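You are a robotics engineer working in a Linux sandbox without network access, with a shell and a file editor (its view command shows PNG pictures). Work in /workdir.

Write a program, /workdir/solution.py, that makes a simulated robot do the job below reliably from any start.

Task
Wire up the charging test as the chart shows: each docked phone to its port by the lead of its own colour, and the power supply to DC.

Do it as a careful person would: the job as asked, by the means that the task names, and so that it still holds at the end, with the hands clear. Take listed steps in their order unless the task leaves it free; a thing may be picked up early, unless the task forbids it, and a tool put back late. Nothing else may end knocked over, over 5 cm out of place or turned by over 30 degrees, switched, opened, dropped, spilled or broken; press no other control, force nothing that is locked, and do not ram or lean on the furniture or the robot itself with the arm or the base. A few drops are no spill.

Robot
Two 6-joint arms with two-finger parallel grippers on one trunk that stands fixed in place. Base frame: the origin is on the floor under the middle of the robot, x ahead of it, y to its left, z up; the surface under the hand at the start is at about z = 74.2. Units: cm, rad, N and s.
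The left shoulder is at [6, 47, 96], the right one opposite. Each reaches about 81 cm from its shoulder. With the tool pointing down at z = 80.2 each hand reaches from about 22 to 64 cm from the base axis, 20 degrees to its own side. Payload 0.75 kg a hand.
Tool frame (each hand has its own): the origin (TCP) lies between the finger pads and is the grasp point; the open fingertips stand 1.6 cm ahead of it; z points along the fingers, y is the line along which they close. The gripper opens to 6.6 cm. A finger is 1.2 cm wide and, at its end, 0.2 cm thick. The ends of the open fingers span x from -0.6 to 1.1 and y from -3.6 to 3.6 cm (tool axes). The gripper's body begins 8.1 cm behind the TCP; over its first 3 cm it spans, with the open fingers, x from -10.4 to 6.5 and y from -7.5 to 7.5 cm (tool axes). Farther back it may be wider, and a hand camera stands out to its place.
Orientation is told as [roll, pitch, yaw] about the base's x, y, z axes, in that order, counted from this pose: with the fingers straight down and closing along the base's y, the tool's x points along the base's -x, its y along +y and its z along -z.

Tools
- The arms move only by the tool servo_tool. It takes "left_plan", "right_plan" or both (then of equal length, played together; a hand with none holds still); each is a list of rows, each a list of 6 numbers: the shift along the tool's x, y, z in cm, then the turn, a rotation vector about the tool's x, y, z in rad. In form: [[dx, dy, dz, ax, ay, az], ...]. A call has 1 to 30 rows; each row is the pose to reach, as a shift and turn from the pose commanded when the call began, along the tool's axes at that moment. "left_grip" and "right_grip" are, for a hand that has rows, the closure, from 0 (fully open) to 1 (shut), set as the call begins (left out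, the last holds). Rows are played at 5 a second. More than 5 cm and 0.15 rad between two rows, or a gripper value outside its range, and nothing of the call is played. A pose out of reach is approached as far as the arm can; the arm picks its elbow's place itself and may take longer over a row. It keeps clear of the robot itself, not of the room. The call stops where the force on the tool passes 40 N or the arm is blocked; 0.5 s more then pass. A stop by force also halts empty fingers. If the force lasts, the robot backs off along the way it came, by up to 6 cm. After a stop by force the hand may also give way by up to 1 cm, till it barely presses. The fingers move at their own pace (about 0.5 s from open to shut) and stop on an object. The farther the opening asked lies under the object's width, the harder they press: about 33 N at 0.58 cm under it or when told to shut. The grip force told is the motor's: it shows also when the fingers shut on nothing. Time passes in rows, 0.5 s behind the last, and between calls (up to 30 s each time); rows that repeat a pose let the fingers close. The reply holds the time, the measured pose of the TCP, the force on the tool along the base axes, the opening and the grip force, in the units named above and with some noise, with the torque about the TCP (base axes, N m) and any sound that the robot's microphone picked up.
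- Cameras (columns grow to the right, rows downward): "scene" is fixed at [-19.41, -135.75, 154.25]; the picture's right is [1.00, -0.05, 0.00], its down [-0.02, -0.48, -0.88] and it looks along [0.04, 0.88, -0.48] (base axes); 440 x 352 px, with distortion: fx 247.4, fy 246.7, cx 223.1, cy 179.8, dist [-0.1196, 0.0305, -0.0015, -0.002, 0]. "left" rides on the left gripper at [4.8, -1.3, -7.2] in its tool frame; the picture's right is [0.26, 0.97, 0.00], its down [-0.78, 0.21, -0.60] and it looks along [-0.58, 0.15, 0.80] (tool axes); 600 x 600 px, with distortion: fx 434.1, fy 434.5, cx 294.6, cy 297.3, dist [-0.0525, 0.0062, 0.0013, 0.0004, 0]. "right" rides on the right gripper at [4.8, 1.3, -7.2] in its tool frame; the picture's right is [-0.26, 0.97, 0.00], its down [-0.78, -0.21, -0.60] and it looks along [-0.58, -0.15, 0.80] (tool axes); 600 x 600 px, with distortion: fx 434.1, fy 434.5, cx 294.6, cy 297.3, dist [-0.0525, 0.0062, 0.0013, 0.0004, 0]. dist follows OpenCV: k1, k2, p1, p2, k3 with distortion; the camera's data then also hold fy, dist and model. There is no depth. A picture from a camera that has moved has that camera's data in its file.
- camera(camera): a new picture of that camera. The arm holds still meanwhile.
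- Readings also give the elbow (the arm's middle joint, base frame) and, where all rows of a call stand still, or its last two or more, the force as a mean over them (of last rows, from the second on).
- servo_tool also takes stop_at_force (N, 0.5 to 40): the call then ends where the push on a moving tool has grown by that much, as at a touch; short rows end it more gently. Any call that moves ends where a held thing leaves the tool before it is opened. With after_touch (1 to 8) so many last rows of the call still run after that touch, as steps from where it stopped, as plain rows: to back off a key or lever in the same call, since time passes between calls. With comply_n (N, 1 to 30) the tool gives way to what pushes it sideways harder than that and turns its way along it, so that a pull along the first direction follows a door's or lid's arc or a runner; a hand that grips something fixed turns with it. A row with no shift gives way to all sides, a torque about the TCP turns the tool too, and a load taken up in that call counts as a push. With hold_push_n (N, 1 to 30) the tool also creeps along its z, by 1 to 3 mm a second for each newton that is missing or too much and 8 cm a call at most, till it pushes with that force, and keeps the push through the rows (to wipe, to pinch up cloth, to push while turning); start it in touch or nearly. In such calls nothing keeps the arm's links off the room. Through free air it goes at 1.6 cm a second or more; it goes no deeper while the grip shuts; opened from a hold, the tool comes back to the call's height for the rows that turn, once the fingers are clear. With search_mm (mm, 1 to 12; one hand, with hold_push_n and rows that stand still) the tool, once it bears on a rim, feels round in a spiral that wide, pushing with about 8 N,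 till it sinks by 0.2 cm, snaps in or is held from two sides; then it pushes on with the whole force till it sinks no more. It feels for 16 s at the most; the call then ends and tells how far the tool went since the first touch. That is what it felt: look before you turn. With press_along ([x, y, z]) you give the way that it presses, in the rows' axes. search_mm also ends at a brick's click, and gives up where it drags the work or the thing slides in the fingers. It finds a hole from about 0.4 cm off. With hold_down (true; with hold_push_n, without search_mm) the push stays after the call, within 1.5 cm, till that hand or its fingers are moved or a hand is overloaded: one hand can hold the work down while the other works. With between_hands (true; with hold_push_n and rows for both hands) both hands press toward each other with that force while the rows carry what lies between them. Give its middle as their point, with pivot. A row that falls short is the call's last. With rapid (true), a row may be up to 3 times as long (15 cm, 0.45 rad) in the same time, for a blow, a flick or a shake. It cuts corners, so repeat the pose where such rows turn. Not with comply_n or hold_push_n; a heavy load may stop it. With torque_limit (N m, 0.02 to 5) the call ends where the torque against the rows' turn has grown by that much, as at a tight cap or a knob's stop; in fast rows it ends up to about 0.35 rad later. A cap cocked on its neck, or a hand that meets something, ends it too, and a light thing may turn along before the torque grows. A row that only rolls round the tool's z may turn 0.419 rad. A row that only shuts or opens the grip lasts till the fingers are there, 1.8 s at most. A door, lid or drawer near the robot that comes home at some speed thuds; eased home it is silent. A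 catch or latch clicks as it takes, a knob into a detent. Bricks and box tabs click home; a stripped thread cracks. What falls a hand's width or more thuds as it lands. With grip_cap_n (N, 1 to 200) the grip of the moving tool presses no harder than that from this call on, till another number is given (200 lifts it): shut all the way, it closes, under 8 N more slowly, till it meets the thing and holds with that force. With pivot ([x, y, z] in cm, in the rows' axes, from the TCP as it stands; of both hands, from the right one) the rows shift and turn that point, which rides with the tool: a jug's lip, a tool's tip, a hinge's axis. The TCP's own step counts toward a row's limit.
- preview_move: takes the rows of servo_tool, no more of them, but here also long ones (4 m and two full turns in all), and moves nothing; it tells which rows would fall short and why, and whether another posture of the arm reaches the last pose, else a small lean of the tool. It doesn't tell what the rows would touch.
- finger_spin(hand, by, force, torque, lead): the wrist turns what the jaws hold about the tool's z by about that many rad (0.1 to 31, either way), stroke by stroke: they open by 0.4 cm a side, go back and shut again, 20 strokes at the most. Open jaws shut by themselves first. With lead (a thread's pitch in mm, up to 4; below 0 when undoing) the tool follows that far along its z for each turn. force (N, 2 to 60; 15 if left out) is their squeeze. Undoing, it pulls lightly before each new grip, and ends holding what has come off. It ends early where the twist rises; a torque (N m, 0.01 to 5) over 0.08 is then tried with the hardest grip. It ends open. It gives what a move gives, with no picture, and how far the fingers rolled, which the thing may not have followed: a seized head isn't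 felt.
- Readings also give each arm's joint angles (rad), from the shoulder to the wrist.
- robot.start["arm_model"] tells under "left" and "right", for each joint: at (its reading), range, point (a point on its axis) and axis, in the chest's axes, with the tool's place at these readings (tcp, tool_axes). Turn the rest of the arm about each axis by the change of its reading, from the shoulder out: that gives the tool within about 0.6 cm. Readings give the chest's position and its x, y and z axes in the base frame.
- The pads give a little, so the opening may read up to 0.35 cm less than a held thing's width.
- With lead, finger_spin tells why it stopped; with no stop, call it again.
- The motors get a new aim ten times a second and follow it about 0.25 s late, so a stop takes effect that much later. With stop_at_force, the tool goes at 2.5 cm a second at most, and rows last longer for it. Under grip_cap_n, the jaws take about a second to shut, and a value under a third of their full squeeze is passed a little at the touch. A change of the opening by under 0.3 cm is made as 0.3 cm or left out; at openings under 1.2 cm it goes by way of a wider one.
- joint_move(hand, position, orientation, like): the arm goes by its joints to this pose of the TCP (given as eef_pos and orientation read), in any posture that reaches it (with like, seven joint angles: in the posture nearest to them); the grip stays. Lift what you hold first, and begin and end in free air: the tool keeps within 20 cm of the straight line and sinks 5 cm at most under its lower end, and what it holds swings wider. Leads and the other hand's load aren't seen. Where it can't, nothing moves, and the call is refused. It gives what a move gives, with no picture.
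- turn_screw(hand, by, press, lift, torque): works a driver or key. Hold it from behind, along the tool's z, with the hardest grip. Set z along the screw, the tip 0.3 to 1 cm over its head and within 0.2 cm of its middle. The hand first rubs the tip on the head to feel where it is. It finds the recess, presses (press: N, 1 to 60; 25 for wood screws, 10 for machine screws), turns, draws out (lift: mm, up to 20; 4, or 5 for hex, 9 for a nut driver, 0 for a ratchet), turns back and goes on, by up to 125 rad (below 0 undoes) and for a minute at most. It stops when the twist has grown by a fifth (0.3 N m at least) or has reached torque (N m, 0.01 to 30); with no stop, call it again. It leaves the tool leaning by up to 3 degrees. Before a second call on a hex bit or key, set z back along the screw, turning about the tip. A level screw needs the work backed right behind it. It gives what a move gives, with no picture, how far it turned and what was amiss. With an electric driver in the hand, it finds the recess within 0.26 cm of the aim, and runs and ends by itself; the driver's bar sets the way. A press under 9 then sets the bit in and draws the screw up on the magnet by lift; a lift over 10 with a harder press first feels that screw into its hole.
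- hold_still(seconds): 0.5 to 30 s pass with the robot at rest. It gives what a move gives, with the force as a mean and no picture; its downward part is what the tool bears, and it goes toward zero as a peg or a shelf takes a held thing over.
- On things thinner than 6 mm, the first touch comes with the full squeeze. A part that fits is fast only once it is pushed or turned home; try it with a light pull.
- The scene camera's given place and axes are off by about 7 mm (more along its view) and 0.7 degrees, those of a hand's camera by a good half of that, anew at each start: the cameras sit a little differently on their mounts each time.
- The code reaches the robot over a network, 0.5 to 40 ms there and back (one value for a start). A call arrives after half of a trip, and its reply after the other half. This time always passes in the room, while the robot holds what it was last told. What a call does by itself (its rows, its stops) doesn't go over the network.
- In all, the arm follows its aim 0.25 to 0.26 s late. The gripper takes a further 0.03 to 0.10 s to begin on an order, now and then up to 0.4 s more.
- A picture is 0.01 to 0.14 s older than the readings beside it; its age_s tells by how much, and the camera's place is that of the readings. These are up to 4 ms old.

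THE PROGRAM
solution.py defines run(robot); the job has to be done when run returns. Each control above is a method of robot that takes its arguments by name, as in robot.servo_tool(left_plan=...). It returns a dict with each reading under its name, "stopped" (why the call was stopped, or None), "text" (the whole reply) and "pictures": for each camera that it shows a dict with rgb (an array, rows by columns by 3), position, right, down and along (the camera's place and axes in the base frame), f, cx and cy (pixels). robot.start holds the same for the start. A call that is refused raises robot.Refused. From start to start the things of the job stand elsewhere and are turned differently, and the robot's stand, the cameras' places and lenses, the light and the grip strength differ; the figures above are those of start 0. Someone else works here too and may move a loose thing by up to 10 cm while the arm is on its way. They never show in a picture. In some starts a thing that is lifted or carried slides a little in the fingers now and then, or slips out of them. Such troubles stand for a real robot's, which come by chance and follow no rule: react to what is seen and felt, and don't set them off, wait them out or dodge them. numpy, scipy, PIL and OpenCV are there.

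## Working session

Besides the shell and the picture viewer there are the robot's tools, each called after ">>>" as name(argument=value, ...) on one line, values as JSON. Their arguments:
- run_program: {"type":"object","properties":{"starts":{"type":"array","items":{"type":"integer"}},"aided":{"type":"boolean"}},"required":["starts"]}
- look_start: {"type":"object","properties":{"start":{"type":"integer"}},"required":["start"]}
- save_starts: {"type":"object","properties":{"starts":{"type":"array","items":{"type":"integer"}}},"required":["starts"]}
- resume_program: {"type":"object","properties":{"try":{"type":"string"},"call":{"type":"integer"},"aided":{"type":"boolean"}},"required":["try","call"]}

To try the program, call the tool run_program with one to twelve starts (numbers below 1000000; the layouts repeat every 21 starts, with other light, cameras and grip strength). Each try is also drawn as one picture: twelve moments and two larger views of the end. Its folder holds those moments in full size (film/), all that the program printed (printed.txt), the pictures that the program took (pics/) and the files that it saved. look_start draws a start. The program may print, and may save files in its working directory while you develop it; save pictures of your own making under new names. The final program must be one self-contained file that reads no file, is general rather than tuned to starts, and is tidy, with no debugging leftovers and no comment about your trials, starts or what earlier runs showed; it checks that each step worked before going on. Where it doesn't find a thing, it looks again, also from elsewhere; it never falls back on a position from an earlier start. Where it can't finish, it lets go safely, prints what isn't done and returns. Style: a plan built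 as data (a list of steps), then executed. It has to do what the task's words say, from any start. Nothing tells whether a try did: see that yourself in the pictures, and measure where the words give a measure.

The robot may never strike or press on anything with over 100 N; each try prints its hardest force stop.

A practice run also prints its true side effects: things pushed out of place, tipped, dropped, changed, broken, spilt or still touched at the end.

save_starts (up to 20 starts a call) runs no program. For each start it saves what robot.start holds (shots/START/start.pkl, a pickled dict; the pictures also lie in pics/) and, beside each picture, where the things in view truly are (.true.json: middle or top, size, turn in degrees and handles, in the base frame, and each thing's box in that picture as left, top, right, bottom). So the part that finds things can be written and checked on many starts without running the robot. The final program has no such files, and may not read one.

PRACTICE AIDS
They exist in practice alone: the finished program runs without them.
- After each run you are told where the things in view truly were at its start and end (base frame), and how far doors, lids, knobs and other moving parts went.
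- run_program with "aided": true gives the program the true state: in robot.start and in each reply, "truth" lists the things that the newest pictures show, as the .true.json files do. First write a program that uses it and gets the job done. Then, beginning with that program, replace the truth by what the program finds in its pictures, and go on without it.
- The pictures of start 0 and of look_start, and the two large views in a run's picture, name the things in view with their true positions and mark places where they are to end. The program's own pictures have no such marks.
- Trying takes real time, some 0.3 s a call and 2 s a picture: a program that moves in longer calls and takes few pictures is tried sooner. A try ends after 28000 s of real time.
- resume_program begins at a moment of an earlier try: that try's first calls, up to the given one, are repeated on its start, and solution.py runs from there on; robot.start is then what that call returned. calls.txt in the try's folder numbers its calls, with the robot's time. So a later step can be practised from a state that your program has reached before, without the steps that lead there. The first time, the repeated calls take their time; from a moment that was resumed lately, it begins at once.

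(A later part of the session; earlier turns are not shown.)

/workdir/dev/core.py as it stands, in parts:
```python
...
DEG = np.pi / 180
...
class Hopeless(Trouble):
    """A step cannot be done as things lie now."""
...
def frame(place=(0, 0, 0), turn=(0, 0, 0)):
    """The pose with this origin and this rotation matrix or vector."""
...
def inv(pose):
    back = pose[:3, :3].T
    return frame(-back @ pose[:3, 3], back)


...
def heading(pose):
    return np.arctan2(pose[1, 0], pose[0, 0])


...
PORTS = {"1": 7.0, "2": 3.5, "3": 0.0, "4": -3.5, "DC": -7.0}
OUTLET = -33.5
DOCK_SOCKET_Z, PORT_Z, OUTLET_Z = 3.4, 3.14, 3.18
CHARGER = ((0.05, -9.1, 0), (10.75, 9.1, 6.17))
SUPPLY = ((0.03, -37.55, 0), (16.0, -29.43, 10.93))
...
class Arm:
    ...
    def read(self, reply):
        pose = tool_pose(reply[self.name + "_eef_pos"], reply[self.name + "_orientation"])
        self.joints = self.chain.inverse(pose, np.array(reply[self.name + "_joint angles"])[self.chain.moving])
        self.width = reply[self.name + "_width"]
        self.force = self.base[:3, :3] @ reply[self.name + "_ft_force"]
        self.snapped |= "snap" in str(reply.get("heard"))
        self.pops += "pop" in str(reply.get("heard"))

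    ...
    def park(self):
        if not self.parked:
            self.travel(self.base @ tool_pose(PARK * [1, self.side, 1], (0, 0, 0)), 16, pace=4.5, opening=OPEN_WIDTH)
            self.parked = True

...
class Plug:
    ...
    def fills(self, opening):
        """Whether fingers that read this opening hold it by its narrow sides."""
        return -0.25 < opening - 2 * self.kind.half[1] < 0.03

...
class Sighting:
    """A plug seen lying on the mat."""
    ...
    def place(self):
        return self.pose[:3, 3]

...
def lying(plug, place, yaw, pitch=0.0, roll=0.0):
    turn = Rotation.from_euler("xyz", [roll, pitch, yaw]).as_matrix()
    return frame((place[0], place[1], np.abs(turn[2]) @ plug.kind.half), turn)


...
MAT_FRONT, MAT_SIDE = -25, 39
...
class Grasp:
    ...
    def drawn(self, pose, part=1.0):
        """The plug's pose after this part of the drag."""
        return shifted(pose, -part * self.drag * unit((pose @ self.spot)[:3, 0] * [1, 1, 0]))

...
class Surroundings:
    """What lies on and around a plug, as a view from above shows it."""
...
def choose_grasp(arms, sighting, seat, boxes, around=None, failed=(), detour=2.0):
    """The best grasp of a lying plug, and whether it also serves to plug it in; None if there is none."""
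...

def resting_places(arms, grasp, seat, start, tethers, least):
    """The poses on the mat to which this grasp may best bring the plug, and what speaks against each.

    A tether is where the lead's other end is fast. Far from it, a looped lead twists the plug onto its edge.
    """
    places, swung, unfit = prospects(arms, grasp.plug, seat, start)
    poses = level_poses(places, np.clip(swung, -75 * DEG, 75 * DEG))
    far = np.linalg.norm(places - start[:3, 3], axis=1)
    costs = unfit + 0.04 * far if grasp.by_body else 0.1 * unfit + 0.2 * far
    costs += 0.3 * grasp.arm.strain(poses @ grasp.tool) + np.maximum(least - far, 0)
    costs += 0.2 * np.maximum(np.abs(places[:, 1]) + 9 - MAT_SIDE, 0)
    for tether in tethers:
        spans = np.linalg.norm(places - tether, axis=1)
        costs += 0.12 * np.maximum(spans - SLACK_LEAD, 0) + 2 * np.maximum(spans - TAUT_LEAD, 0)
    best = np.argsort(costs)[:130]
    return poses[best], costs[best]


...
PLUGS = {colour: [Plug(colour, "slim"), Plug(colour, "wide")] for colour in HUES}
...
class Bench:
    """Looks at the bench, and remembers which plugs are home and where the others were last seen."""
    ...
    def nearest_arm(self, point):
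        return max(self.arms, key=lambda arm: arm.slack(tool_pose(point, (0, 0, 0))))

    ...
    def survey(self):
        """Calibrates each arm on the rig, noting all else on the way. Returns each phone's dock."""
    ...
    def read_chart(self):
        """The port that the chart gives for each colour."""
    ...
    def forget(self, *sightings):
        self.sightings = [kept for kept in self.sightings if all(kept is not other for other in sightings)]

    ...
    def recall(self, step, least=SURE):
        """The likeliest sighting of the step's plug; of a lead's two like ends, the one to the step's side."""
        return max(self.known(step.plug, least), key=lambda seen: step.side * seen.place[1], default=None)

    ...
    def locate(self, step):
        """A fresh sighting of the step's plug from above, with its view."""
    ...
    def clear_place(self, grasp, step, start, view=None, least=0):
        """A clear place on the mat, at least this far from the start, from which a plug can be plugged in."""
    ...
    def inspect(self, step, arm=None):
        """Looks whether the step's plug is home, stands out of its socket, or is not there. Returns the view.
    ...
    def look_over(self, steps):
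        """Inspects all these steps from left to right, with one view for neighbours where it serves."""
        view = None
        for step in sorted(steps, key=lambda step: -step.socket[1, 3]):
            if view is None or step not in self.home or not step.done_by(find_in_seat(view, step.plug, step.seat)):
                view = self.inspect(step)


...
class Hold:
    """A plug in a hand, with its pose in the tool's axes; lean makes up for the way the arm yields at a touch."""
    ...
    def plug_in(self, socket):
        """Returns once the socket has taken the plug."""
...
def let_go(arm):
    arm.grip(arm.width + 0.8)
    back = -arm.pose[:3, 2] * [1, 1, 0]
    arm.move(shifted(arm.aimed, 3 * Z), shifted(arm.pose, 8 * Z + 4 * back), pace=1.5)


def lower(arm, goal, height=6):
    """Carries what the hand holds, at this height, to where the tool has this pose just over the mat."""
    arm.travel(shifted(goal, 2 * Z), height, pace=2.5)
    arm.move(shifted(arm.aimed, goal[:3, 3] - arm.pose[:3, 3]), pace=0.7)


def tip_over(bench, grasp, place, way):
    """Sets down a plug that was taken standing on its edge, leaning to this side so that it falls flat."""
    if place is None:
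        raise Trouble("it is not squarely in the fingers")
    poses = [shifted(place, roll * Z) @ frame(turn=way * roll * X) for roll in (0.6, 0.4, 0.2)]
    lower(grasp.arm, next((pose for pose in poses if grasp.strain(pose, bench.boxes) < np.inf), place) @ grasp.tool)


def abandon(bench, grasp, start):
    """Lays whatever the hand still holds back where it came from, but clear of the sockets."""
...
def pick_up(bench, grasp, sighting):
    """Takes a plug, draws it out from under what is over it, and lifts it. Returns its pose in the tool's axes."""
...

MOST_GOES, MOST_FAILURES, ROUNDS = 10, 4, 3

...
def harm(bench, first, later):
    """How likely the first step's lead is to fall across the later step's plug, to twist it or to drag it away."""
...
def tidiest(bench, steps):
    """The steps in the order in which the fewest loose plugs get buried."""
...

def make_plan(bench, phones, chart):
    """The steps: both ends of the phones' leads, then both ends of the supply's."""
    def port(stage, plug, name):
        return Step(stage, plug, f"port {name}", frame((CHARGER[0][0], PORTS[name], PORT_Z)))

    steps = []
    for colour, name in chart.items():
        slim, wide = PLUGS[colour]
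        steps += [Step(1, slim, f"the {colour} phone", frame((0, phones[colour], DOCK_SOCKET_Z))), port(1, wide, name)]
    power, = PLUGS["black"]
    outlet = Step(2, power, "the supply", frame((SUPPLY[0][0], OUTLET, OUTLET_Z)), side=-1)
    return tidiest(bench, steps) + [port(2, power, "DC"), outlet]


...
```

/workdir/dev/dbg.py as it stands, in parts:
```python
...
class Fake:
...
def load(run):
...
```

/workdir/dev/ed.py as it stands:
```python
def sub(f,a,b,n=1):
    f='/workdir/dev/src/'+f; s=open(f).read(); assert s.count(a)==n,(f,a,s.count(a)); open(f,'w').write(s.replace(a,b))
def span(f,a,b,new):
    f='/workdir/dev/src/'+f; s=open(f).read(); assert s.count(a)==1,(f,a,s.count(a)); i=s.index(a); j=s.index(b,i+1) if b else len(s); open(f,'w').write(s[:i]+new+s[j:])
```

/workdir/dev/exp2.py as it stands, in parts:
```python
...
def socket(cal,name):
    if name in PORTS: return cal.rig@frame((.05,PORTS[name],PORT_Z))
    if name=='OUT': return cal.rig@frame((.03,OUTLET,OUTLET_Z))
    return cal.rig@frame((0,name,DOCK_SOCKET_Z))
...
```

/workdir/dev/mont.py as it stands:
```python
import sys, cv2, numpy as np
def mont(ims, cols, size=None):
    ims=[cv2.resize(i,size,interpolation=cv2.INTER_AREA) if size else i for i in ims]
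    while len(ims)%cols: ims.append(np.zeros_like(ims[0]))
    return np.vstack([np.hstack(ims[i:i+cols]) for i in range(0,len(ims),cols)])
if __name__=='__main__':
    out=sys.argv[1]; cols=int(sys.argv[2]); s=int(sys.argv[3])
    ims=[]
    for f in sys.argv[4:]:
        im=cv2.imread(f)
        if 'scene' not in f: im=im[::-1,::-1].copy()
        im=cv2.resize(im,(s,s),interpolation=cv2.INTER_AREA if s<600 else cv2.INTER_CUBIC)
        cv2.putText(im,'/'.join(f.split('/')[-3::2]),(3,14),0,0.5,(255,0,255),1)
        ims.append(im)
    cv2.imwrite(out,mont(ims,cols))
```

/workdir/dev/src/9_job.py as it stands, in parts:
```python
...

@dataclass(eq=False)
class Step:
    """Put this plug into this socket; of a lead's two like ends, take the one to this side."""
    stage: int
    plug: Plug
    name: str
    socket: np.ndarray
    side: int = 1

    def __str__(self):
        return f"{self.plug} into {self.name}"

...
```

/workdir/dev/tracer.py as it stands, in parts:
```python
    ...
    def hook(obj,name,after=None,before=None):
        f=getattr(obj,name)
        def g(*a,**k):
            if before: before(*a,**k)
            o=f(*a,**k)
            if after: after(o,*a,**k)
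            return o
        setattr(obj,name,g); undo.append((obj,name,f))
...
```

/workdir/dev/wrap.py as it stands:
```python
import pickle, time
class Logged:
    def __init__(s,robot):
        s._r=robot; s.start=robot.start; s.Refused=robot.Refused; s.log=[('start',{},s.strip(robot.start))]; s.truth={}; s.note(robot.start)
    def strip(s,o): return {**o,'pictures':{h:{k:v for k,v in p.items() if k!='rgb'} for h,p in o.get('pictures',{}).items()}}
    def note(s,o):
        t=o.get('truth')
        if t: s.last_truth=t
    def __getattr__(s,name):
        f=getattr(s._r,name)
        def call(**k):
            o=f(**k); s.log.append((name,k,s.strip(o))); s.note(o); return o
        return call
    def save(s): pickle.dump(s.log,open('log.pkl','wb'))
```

```bash
cd /workdir/dev && cat > t28.py <<'E'
from dbg import *
import core as C
L=pickle.load(open('layouts.pkl','rb'))
ph=dict(red=23.5,green=14.5,yellow=-14.5,blue=-23.5); ch=dict(red='2',green='4',yellow='1',blue='3')
for s,(state,P) in L.items():
    st=pickle.load(open(f'/workdir/shots/{s}/start.pkl','rb')); b=Bench(Fake(st)); b.calibration.state[:4]=state
    for a in b.arms: a.base=inv(b.calibration.rig)
    for c,k,T in P:
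        plug=[p for p in PLUGS[c] if p.name==k][0]; b.sightings.append(Sighting(plug,lying(plug,T[:3,3],heading(T)),1))
    plan=[p for p in make_plan(b,ph,ch) if p.stage>0]
    out=[]
    for step in plan[-2:]:
        S=b.recall(step)
        out.append('(%.0f,%.0f,%.0f) h%.1f'%(*S.place[:2],heading(S.pose)/DEG,sum(harm(b,o,step) for o in plan[:8])))
    print(s,*out, 'rightmost col %.0f'%min(x.place[1] for x in b.sightings if x.plug.colour!='black'))
E
python3 t28.py; sh sm.sh 029 | grep -i "##\|bla\."; sh sm.sh 030 | grep -i "##\|bla\."
```

```text
0 (-3,-25,-34) h2.6 (-8,-32,-34) h0.0 rightmost col -12
1 (-11,-26,-22) h0.0 (-14,-34,-22) h0.0 rightmost col -18
2 (-8,-24,-11) h0.7 (-8,-24,-11) h0.7 rightmost col -11
3 (-5,-27,-21) h1.0 (-8,-35,-21) h0.0 rightmost col -17
4 (-7,-24,1) h0.9 (-7,-33,1) h0.0 rightmost col -18
5 (-12,-16,-32) h1.9 (-16,-24,-32) h0.7 rightmost col -20
6 (-13,-26,22) h0.0 (-10,-34,22) h0.0 rightmost col -14
7 (-4,-15,-21) h3.9 (-7,-23,-21) h0.8 rightmost col -7
8 (-14,-16,5) h2.0 (-13,-25,5) h0.3 rightmost col -18
9 (-4,-24,-15) h2.5 (-7,-33,-15) h0.0 rightmost col -20
10 (-12,-24,-18) h0.1 (-15,-33,-18) h0.0 rightmost col -18
11 (-13,-22,11) h0.1 (-12,-31,11) h0.0 rightmost col -16
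12 (-7,-23,-3) h1.6 (-7,-32,4) h0.0 rightmost col -18
13 (-11,-27,29) h0.0 (-6,-35,29) h0.0 rightmost col -19
14 (-13,-25,22) h0.0 (-9,-34,22) h0.0 rightmost col -11
15 (-15,-17,-29) h2.0 (-19,-25,-29) h0.8 rightmost col -20
16 (-15,-17,10) h2.8 (-14,-26,7) h0.6 rightmost col -19
17 (-11,-24,-21) h0.3 (-14,-32,-21) h0.0 rightmost col -11
18 (-11,-27,-4) h0.0 (-11,-27,-4) h0.0 rightmost col -12
19 (-5,-22,2) h2.6 (-5,-31,2) h0.0 rightmost col -12
20 (-14,-23,9) h1.0 (-13,-32,9) h0.0 rightmost col -21
## 029_start4 445 calls
358 bla.roun: [r30 drag4 -7,-24,2] P17+3
394 bla.roun: [r30 -7,-33,-44] P19
## 029_start5 482 calls
385 bla.roun: [r10 cord-3 drag8 -11,-18,-38]>-21,-13,-44 [r30 -19,-15,-42] P15
434 bla.roun: [r22 -17,-24,-47] P17 ?red.w0.25@476
## 029_start6 490 calls
405 bla.roun: [r12 s0.2 -14,-26,22] P15
441 bla.roun: [r22 -11,-34,-59] P17 ?red.w0.22@486
## 029_start7 474 calls
367 bla.roun: [r10 cord-2 drag7 -4,-15,-18] !!380:it is held fast [l30 -8,-15,-24] P23-4
421 bla.roun: [r30 g drag4 -7,-23,-19] P17
## 029_start8 458 calls
338 bla.roun: [r30 -14,-24,-14] P15
372 bla.roun: [r10 cord-2 drag7 -10,-18,-51]>-17,-14,-62 [r22 s0.9 g -16,-16,-89] P15
## 029_start9 466 calls
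363 bla.roun: [r10 cord-2 drag7 -5,-24,-14]>-15,-24,-19 [r30 -12,-25,-23] P15
414 bla.roun: [r30 -7,-32,-47] P19
## 030_start10 438 calls
352 bla.roun: [r30 -13,-24,-17] P21
390 bla.roun: [r30 -15,-32,-63] P17
## 030_start11 432 calls
339 bla.roun: [r30 -13,-23,12] P17+3
378 bla.roun: [r30 -10,-31,-49] P21
## 030_start12 502 calls
420 bla.roun: [r30 drag4 -8,-23,-3] P15
457 bla.roun: [r22 -7,-32,-43] P15
## 030_start13 712 calls
354 bla.roun: [r17 -11,-27,28] STOP@388 pFAIL ?bla.r2.25@395 [r22 drag3 -3,-7,20] !!408:the fingers did not close on it [r30 s0.9 -6,-34,-48] a! P15 !!498:it is nowhere to be seen
498 bla.roun: !!526:it is nowhere to be seen ?yel.w0.23@531
544 bla.roun: !!580:it is nowhere to be seen
580 bla.roun: !!608:it is nowhere to be seen ?yel.w0.22@613
628 bla.roun: !!664:it is nowhere to be seen
664 bla.roun: !!692:it is nowhere to be seen !!712:black round plug into port DC !!712:black round plug into the supply
## 030_start14 481 calls
371 bla.roun: [r22 -13,-25,22]>-13,-7,60 [l22 drag4 -13,-7,57] P19
427 bla.roun: [r30 -9,-32,-49] P17
## 030_start15 528 calls
438 bla.roun: [r30 -15,-17,-28] P15
474 bla.roun: [r30 -19,-25,-56] P21 ?gre.w0.27@521
## 030_start16 851 calls
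645 bla.roun: [r30 -14,-13,-98] P15
680 bla.roun: [r3 s0.9 g -8,-6,-92] !!721:the fingers did not close on it !!749:it is nowhere to be seen ?red.s0.24@752
765 bla.roun: !!792:it is nowhere to be seen ?red.s0.25@794
807 bla.roun: !!835:it is nowhere to be seen ?red.s0.24@838 !!851:black round plug into the supply
## 030_start17 427 calls
347 bla.roun: [r30 -12,-24,-22] P15
381 bla.roun: [r22 -15,-32,-61] P15 ?yel.w0.23@422
```

```bash
cd /workdir/dev && cp -r src src_030 && grep -n "step\|Step" src/[1-8]*.py | head; cat tracer.py; cat resume.py
```

```text
src/1_geometry.py:25:    """A step did not work."""
src/1_geometry.py:29:    """A step cannot be done as things lie now."""
src/2_pictures.py:97:        step = first[..., 0] * nx + first[..., 1] * ny
src/2_pictures.py:101:                         [step - skew, np.abs(step) - skew, ridge], -ridge)
src/2_pictures.py:105:        steps = np.arange(-reach - 1, reach + 2)
src/2_pictures.py:106:        line = pixels[:, None] + steps[:, None] * normals[:, None]
src/2_pictures.py:112:        return steps[1:-1] + np.where(top, fraction, 0), np.where(top, at ** 2 / (at ** 2 + 0.025 ** 2), 0)
src/2_pictures.py:182:        step, strayed = np.zeros(6), twist(pose @ inv(guess))
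src/2_pictures.py:184:            match = sure * np.exp(-0.5 * ((offsets - (gain @ step)[:, None]) / width) ** 2)
src/2_pictures.py:190:            step = np.linalg.solve(info + prior, weighted @ errors - prior @ strayed)
"""Development wrapper: runs core.run with a log."""
import sys; sys.path.insert(0,'/workdir/dev')
import pickle, builtins, time, traceback
import numpy as np
from scipy.spatial.transform import Rotation
from wrap import Logged
np.set_printoptions(precision=2,suppress=True,linewidth=200)
def eul(T): return np.r_[T[:3,3],Rotation.from_matrix(T[:3,:3]).as_euler('xyz',True)]
def traced(C,robot,main=None):
    r=Logged(robot); OUT=open('out.txt','w'); REC=[]; S={'pic':0}
    def P(*a): builtins.print('%4d'%(len(r.log)-1),*a,file=OUT,flush=True)
    def both(*a): P('!!',*a); builtins.print(len(r.log)-1,*a)
    C.print=both; undo=[]
    def hook(obj,name,after=None,before=None):
        f=getattr(obj,name)
        def g(*a,**k):
            if before: before(*a,**k)
            o=f(*a,**k)
            if after: after(o,*a,**k)
            return o
        setattr(obj,name,g); undo.append((obj,name,f))
    def rig(o,c,arm,view):
        view.index=len(r.log)-1; S['cal']=c
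        REC.append(dict(i=view.index,hand=arm.name,camera=view.camera,mount=arm.mount,width=arm.width,rig=c.rig,ok=o,fits=[],tag=S.get('tag','')))
    hook(C.Calibration,'see_rig',rig)
    def ref(o,view,plug,guess,cov,wide=False):
        if S.get('finding'): return
        REC[-1]['fits'].append((plug.colour,plug.name,guess,o[0],o[2]))
        P('   fit',plug,'wide' if wide else '',round(o[2],2),'moved',eul(C.inv(guess@plug.nose)@o[0]@plug.nose),'' if REC[-1]['ok'] else 'norig')
    hook(C,'refine',ref)
    def found(o,view,plugs,*a):
        S['finding']=0
        for g in o[:3]: g.score>.3 and REC[-1]['fits'].append((g.plug.colour,g.plug.name,None,C.inv(view.camera)@g.pose,g.score))
        o=[g for g in o if g.score>(.3 if S.get('tag') else .55)]
        if o: P('  seen',*['%s %.1f %.1f %.0f (%.2f)'%(str(g.plug)[:-5],*g.pose[:2,3],C.heading(g.pose)*57.3,g.score) for g in o[:4]])
    hook(C,'find_plugs',found,lambda *a:S.update(finding=1))
    def con(b,step,*a,**k):
        S['tag']=str(step)
        if step not in b.home: P('== STEP',step)
    hook(C,'connect',None,con)
    hook(C,'pick_up',lambda o,b,g,s,*a:P('  gripped',g.arm.width,eul(g.tool@o)),lambda b,g,s,*a:P('  pick',g.arm.name,'tilt %.0f'%(g.tilt*57.3),'spot',g.spot[:2,3],'gap',g.gap,'drag %.1f'%g.drag,eul(s.pose)))
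    hook(C,'make_plan',lambda o,b,p,c:P('PLAN',p,c,[str(s.plug)[:-5] for s in o],'rig',b.calibration.state[:4]))
    hook(C.Hold,'approach',lambda o,h,s:P('  approach',o,h.tip(s),'slack %.1f'%h.arm.slack(h.arm.pose)))
    def pb(h,s): S['push']=(h,s); S['trail']=[]
    def pa(o,h,s): S['push']=None; P('  push',h.arm.snapped,' '.join(S['trail']))
    hook(C.Hold,'push',pa,pb)
    def give(o,a,f,p): S['F']=f
    hook(C.Arm,'give',give)
    def gl(o,a,*x,**k):
        if S.get('push'): h,s=S['push']; S['trail'].append('%.0f%s:%.2f,%.2f,%.2f'%(S['F'][0],'%+.0f'%S['F'][1] if abs(S['F'][1])>.5 else '',*h.tip(s)))
    hook(C.Arm,'glide',gl)
    def pl(o,a,*x,**k):
        rep=r.log[-1][2]
        if rep['stopped']: P('  STOP',rep['stopped'][:100])
        if rep.get('heard'): P('  heard',rep['heard'])
        ex=[l[:150] for l in rep['text'].split('\n') if not l.startswith(('left','right','t:','chest','stop','heard'))]
        if ex: P('  note',ex)
    hook(C.Arm,'play',pl)
    hook(C,'lower',None,lambda a,g,*x:P('  lower',g[:3,3],C.tool_angles(g)*57.3,a.width))
    hook(C,'abandon',None,lambda b,g,*a:P('  ABANDON',g.arm.width))
    def seat(o,v,plug,seat):
        S['finding']=0; REC[-1]['fits'].append((plug.colour,plug.name,None,C.inv(v.camera)@o.pose,o.score)); d=o.place-seat[:3,3]
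        P('   seat' if o.score>.6 and np.linalg.norm(d)<.18 else '  SEAT?',plug,d,round(o.score,2))
    hook(C,'find_in_seat',seat,lambda *a:S.update(finding=1))
    try: (main or C.run)(r)
    except Exception: P(traceback.format_exc()); raise
    finally:
        r.save(); pickle.dump(REC,open('rec.pkl','wb'))
        for obj,name,f in undo: setattr(obj,name,f)
"""Builds a Bench for a resumed try from an earlier try's log; calibrates by a new survey."""
from dbg import *
import core as C
def bench_at(run,call,robot):
    log=pickle.load(open(f'/workdir/runs/{run}/log.pkl','rb'))
    st={**log[0][2],'pictures':{h:{**log[0][2]['pictures'][h],'rgb':np.full((600,600,3),90,np.uint8)} for h in HANDS}}
    b=C.Bench(Fake(st)); aim={a.name:a.chain.forward(a.joints)[0] for a in b.arms}
    for i,(name,k,o) in enumerate(log[:call+1]):
        if name=='servo_tool':
            for a in b.arms:
                if a.name+'_plan' in k:
                    a.read(o); aim[a.name]=a.chain.forward(a.joints)[0] if o['stopped'] else aim[a.name]@untwist(np.array(k[a.name+'_plan'][-1]))
    R=[r for r in pickle.load(open(f'/workdir/runs/{run}/rec.pkl','rb')) if r['i']<=call][-1]['rig']
    c=b.calibration; c.expected[:4]=c.state[:4]=np.r_[R[:3,3],heading(R)]; c.prior[:4,:4]=np.diag(np.array([1,1,.3,.02])**-2.); c.solve()
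    b.robot=Fake(st)
    for a in b.arms: a.robot=robot; a.aim=a.chain.inverse(aim[a.name],a.joints); a.snapped=False
    for a in b.arms: a.park()
    phones=b.survey(); b.robot=robot
    plan=C.make_plan(b,phones,dict(red='2',green='4',yellow='1',blue='3'))
    return b,{(s.plug.colour[0] if s.stage==1 else '')+(s.plug.name[0] if s.stage==1 else s.name[-2:]):s for s in plan}
```

```bash
cd /workdir/dev && python3 - <<'E'
import re
from ed import *
f='src/9_job.py'; s=open(f).read()
s=re.sub(r'\bStep\b','Link',s); s=re.sub(r'\bstep\b','link',s); s=re.sub(r'\bsteps\b','links',s)
open(f,'w').write(s)
J='9_job.py'
span(J,'@dataclass(eq=False)','    def __str__(self):\n        return f"{self.plug} into','''@dataclass(eq=False)
class Link:
    """A plug and the socket it belongs in; of a lead's two like ends, it is the one to this side."""
    plug: Plug
    name: str
    socket: np.ndarray
    side: int = 1

''')
print(open('ed.py').read())
E
grep -n "link\b" src/9_job.py | grep '"""'; sed -n '/^@dataclass(eq/,/def done_by/p' src/9_job.py; sed -n 1,35p src/1_geometry.py
```

```text
def sub(f,a,b,n=1):
    f='/workdir/dev/src/'+f; s=open(f).read(); assert s.count(a)==n,(f,a,s.count(a)); open(f,'w').write(s.replace(a,b))
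def span(f,a,b,new):
    f='/workdir/dev/src/'+f; s=open(f).read(); assert s.count(a)==1,(f,a,s.count(a)); i=s.index(a); j=s.index(b,i+1) if b else len(s); open(f,'w').write(s[:i]+new+s[j:])

135:        """The likeliest sighting of the link's plug; of a lead's two like ends, the one to the link's side."""
144:        """A fresh sighting of the link's plug from above, with its view."""
179:        """Looks whether the link's plug is home, stands out of its socket, or is not there. Returns the view.
450:    """How likely the first link's lead is to fall across the later link's plug, to twist it or to drag it away."""
492:    """Where the link's plug is, a view of it, how to take it, and whether it can then be plugged in at once."""
527:    """Works at a link until its plug is seen to be home, or too many goes in a row have failed."""
@dataclass(eq=False)
class Link:
    """A plug and the socket it belongs in; of a lead's two like ends, it is the one to this side."""
    plug: Plug
    name: str
    socket: np.ndarray
    side: int = 1

    def __str__(self):
        return f"{self.plug} into {self.name}"

    @property
    def seat(self):
        return self.socket @ frame(-self.plug.kind.half[0] * X)

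    def done_by(self, sighting):
"""Wire up the charging test as its chart shows.

Lengths are in cm, angles in rad and forces in N; a pose is a 4x4 matrix.
The rig frame lies on the mat under the middle of the charger's front, with x
into the rig, y to the left and z up. A plug's frame lies in the middle of its
body, with x toward its metal tip.
"""
import copy
import itertools
from dataclasses import dataclass, replace

import cv2
import numpy as np
from scipy.optimize import linear_sum_assignment
from scipy.spatial.transform import Rotation

HANDS = ("left", "right")
MAT_Z = 74.2
X, Y, Z = np.eye(3)
DEG = np.pi / 180
FINGERS_DOWN = np.diag([-1.0, 1.0, -1.0])


class Trouble(Exception):
    """A step did not work."""


class Hopeless(Trouble):
    """A step cannot be done as things lie now."""


# ------------------------------------------------------------------ geometry

def unit(v):
    v = np.asarray(v, float)
```

```bash
cd /workdir/dev && python3 - <<'E'
from ed import *
J='9_job.py'
span(J,'def make_plan(',None,'''def wiring(phones, chart):
    """The links to make: both ends of the phones' leads, and both ends of the supply's."""
    def port(plug, name):
        return Link(plug, f"port {name}", frame((CHARGER[0][0], PORTS[name], PORT_Z)))

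    leads = []
    for colour, name in chart.items():
        slim, wide = PLUGS[colour]
        leads += [Link(slim, f"the {colour} phone", frame((0, phones[colour], DOCK_SOCKET_Z))), port(wide, name)]
    plug, = PLUGS["black"]
    return leads, [port(plug, "DC"), Link(plug, "the supply", frame((SUPPLY[0][0], OUTLET, OUTLET_Z)), side=-1)]


def choose(bench, arms, link, failed=(), detour=2.0):
    """Where the link's plug is, a view of it, how to take it, and whether it can then be plugged in at once."""
    sighting, view = (bench.ajar.pop(link), None) if link in bench.ajar else bench.locate(link)
    around = view and Surroundings(view, sighting)
    choice = choose_grasp(arms, sighting, link.seat, bench.boxes, around, failed, detour)
    if choice is None:
        raise Hopeless("no hand can get at it")
    grasp, direct = choice
    return sighting, view, grasp if around else replace(grasp, drag=3), direct


def handle(bench, link, sighting, view, grasp, place, go=0):
    """Takes a plug and lays it at this place; with no place, plugs it in unless it was standing on its edge."""
    arm, start = grasp.arm, grasp.drawn(sighting.level)
    held = pick_up(bench, grasp, sighting)
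    try:
        if grasp.by_body and not link.plug.fills(arm.width):
            place = bench.clear_place(grasp, link, sighting, view, least=6) if place is None and view else place
            tip_over(bench, grasp, place, (-1) ** go)
        elif place is None:
            Hold(bench, grasp, held).plug_in(link.socket)
            bench.latched[link] = bench.pops if arm.snapped else None
        else:
            lower(arm, place @ grasp.tool)
    except Trouble:
        abandon(bench, grasp, start)
        raise
    let_go(arm)
    if place is None:
        bench.inspect(link, arm)
    else:
        bench.sightings.append(Sighting(link.plug, place, 1.0))


def lay_aside(bench, link):
    """Lays a plug of the supply's lead where the phones' leads will not come down on it."""
    leftmost = OUTLET + 2 + 3.5 * link.side
    sighting, view, grasp, _ = choose(bench, [bench.nearest_arm((-14, leftmost, 0))], link, detour=0)
    handle(bench, link, sighting, view, grasp, bench.clear_place(grasp, link, sighting, leftmost=leftmost))


def connect(bench, link):
    """Works at a link until its plug is seen to be home, or too many goes in a row have failed."""
    failed = []
    for go in range(MOST_GOES):
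        if link in bench.home or len(failed) == MOST_FAILURES:
            return
        grasp = None
        try:
            sighting, view, grasp, direct = choose(bench, bench.arms, link, failed, 2 + 0.5 * go)
            place = None if direct else bench.clear_place(grasp, link, sighting)
            handle(bench, link, sighting, view, grasp, place, go)
            failed.clear()
        except Trouble as trouble:
            print(f"{link}: {trouble}")
            if isinstance(trouble, Hopeless):
                return
            failed += [grasp] if grasp else []


def review(bench, links):
    """Looks over these links, and makes good what is amiss."""
    bench.look_over(links)
    for _ in range(ROUNDS):
        if any(link not in bench.home for link in links):
            for link in links:
                connect(bench, link)
            bench.look_over(links)


def stand_clear(_, arm):
    arm.park()


def make_plan(bench, leads, power):
    """The steps, each an action and what it acts on: first the phones are wired up, then the supply."""
    leads = tidiest(bench, leads)
    in_the_way = sum(harm(bench, link, power[0]) for link in leads) > 1.5
    return ([(lay_aside, link) for link in reversed(power) if in_the_way and bench.recall(link).place[1] > OUTLET + 4]
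            + [(connect, link) for link in leads] + [(review, leads)]
            + [(connect, link) for link in power] + [(review, leads + power)])


def execute(bench, plan):
    """Does the steps in their order, each once more if it is stopped."""
    for action, subject in plan:
        for _ in range(2):
            try:
                action(bench, subject)
                break
            except Trouble as trouble:
                print(f"{action.__name__}: {trouble}")


def run(robot):
    bench = Bench(robot)
    leads, power, plan = [], [], []
    try:
        leads, power = wiring(bench.survey(), bench.read_chart())
        plan = make_plan(bench, leads, power)
    except Trouble as trouble:
        print("Not done: any of the wiring, as", trouble)
    execute(bench, plan + [(stand_clear, arm) for arm in bench.arms])
    for link in leads + power:
        if link not in bench.home:
            print("Not done:", link)
''')
sub(J,'MOST_GOES, MOST_FAILURES, ROUNDS = 10, 4, 3','MOST_GOES, MOST_FAILURES, ROUNDS = 10, 4, 3')
sub(J,'''    def clear_place(self, grasp, link, start, view=None, least=0):
        """A clear place on the mat, at least this far from the start, from which a plug can be plugged in."""
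''','''    def clear_place(self, grasp, link, sighting, view=None, **limits):
        """A clear place on the mat to which this grasp can bring a plug, and from which it can be plugged in."""
''')
sub(J,'resting_places(self.arms, grasp, link.seat, start, tethers, least)','resting_places(self.arms, grasp, link.seat, grasp.drawn(sighting.level), tethers, **limits)')
W='8_ways.py'
sub(W,'def resting_places(arms, grasp, seat, start, tethers, least):','def resting_places(arms, grasp, seat, start, tethers, least=0, leftmost=MAT_SIDE):')
sub(W,'''    A tether is where the lead's other end is fast.''','''    It is to move at least so far, and to end no farther left than leftmost.
    A tether is where the lead's other end is fast.''')
sub(W,"costs += 0.2 * np.maximum(np.abs(places[:, 1]) + 9 - MAT_SIDE, 0)","costs += 0.2 * np.maximum(np.abs(places[:, 1]) + 9 - MAT_SIDE, 0) + np.maximum(places[:, 1] - leftmost, 0)")
s=open('tracer.py').read()
s=s.replace("""lambda o,b,p,c:P('PLAN',p,c,[str(s.plug)[:-5] for s in o],'rig'""","""lambda o,b,p,c:P('PLAN',[a.__name__[0]+':'+str(s) for a,s in o if a.__name__!='review'],'rig'""")
s=s.replace("    hook(C,'connect',None,con)\n","    hook(C,'connect',None,con); hook(C,'lay_aside',None,con)\n")
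s=s.replace("        setattr(obj,name,g);","        g.__name__=name; setattr(obj,name,g);")
open('tracer.py','w').write(s)
s=open('resume.py').read()
s=s[:s.index("    plan=C.make_plan")]+"""    leads,power=C.wiring(phones,dict(red='2',green='4',yellow='1',blue='3'))
    return b,{**{s.plug.colour[0]+s.plug.name[0]:s for s in leads},'DC':power[0],'ly':power[1]}
"""
open('resume.py','w').write(s)
open('t16.py','w').write('''from dbg import *
import core as C
L=pickle.load(open('layouts.pkl','rb'))
ph=dict(red=23.5,green=14.5,yellow=-14.5,blue=-23.5); ch=dict(red='2',green='4',yellow='1',blue='3')
for s,(state,P) in L.items():
    st=pickle.load(open(f'/workdir/shots/{s}/start.pkl','rb')); b=Bench(Fake(st)); b.calibration.state[:4]=state
    for a in b.arms: a.base=inv(b.calibration.rig)
    for c,k,T in P:
        plug=[p for p in PLUGS[c] if p.name==k][0]; b.sightings.append(Sighting(plug,lying(plug,T[:3,3],heading(T)),1))
    plan=make_plan(b,*wiring(ph,ch)); out=[]
    for act,step in plan:
        if act is C.review: continue
        S=b.recall(step); n=step.plug.colour[0]+step.plug.name[0] if step.plug.name!='round' else step.name[-2:]
        if S is None: out.append(n+'?'); continue
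        r=choose_grasp(b.arms[1:],S,step.seat,b.boxes,detour=0) if act is C.lay_aside else choose_grasp(b.arms,S,step.seat,b.boxes)
        if r is None: out.append(n+'NONE'); continue
        g,d=r
        if act is C.lay_aside:
            R,c=resting_places(b.arms,g,step.seat,S.level,[],leftmost=OUTLET+2+3.5*step.side); b.forget(S); b.sightings.append(Sighting(S.plug,R[0],1))
            out.append('[%s %.0f,%.0f>%.0f,%.0f,%.0f c%.1f]'%(n,*S.place[:2],*R[0][:2,3],heading(R[0])/DEG,c[0])); continue
        if not d:
            try: R,c=resting_places(b.arms,g,step.seat,S.level,[o.socket[:3,3] for o in b.home if o.plug.colour==step.plug.colour]); n+='(%s %.0f c%.1f)'%(g.arm.name[0],np.linalg.norm((R[0]-S.level)[:3,3]),c[0])
            except Trouble as e: n+='(HOPELESS)'
        elif g.tilt<.3: n+='/%.0f'%(g.tilt/DEG)
        out.append(n); b.home.append(step); b.forget(S)
    print(s,*out)
''')
E
sh build.sh; python3 t16.py | grep '\['
```

```text
0 [DC -3,-25>-9,-28,-59 c0.1] bs ys(l 13 c0.6) yw rs(r 9 c0.4) rw bw gw(l 28 c1.5) gs DC ly
5 [ly -16,-24>-11,-35,-47 c1.6] [DC -12,-16>-9,-28,-52 c0.3] rw bw bs ys(l 18 c1.0) rs yw gw(l 24 c2.1) gs DC ly
7 [ly -7,-23>-9,-35,-54 c1.2] [DC -4,-15>-9,-28,-63 c0.9] bs(l 18 c1.2) rw bw gw ys rs yw gs DC ly
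8 [ly -13,-25>-21,-35,-52 c1.9] [DC -14,-16>-14,-28,-36 c0.2] rs yw rw bw bs ys gw(l 27 c1.2) gs DC ly
9 [DC -4,-24>-9,-29,-41 c0.1] rs rw bw(r 21 c1.0) bs ys(l 22 c0.8) yw gw gs DC ly
12 [DC -7,-23>-12,-30,-37 c0.1] rs(r 21 c1.7) rw bw bs gw yw(l 8 c0.7) ys(l 12 c1.1) gs DC ly/17
15 [ly -19,-25>-19,-35,-53 c1.3] [DC -15,-17>-16,-28,-57 c0.2] bw(r 11 c0.8) bs ys(l 28 c1.7) rs yw rw gs/12 gw(l 23 c2.4) DC ly
16 [ly -14,-26>-19,-35,-36 c1.5] [DC -15,-17>-15,-28,-30 c0.2] bs gs/17 rw(r 14 c1.0) gw ys(l 25 c1.7) yw rs(r 12 c0.6) bw DC ly
19 [DC -5,-22>-11,-30,-38 c0.4] bs rs(r 21 c1.3) gs(l 8 c1.0) yw rw bw ys gw(l 21 c1.2) DC ly/17
```

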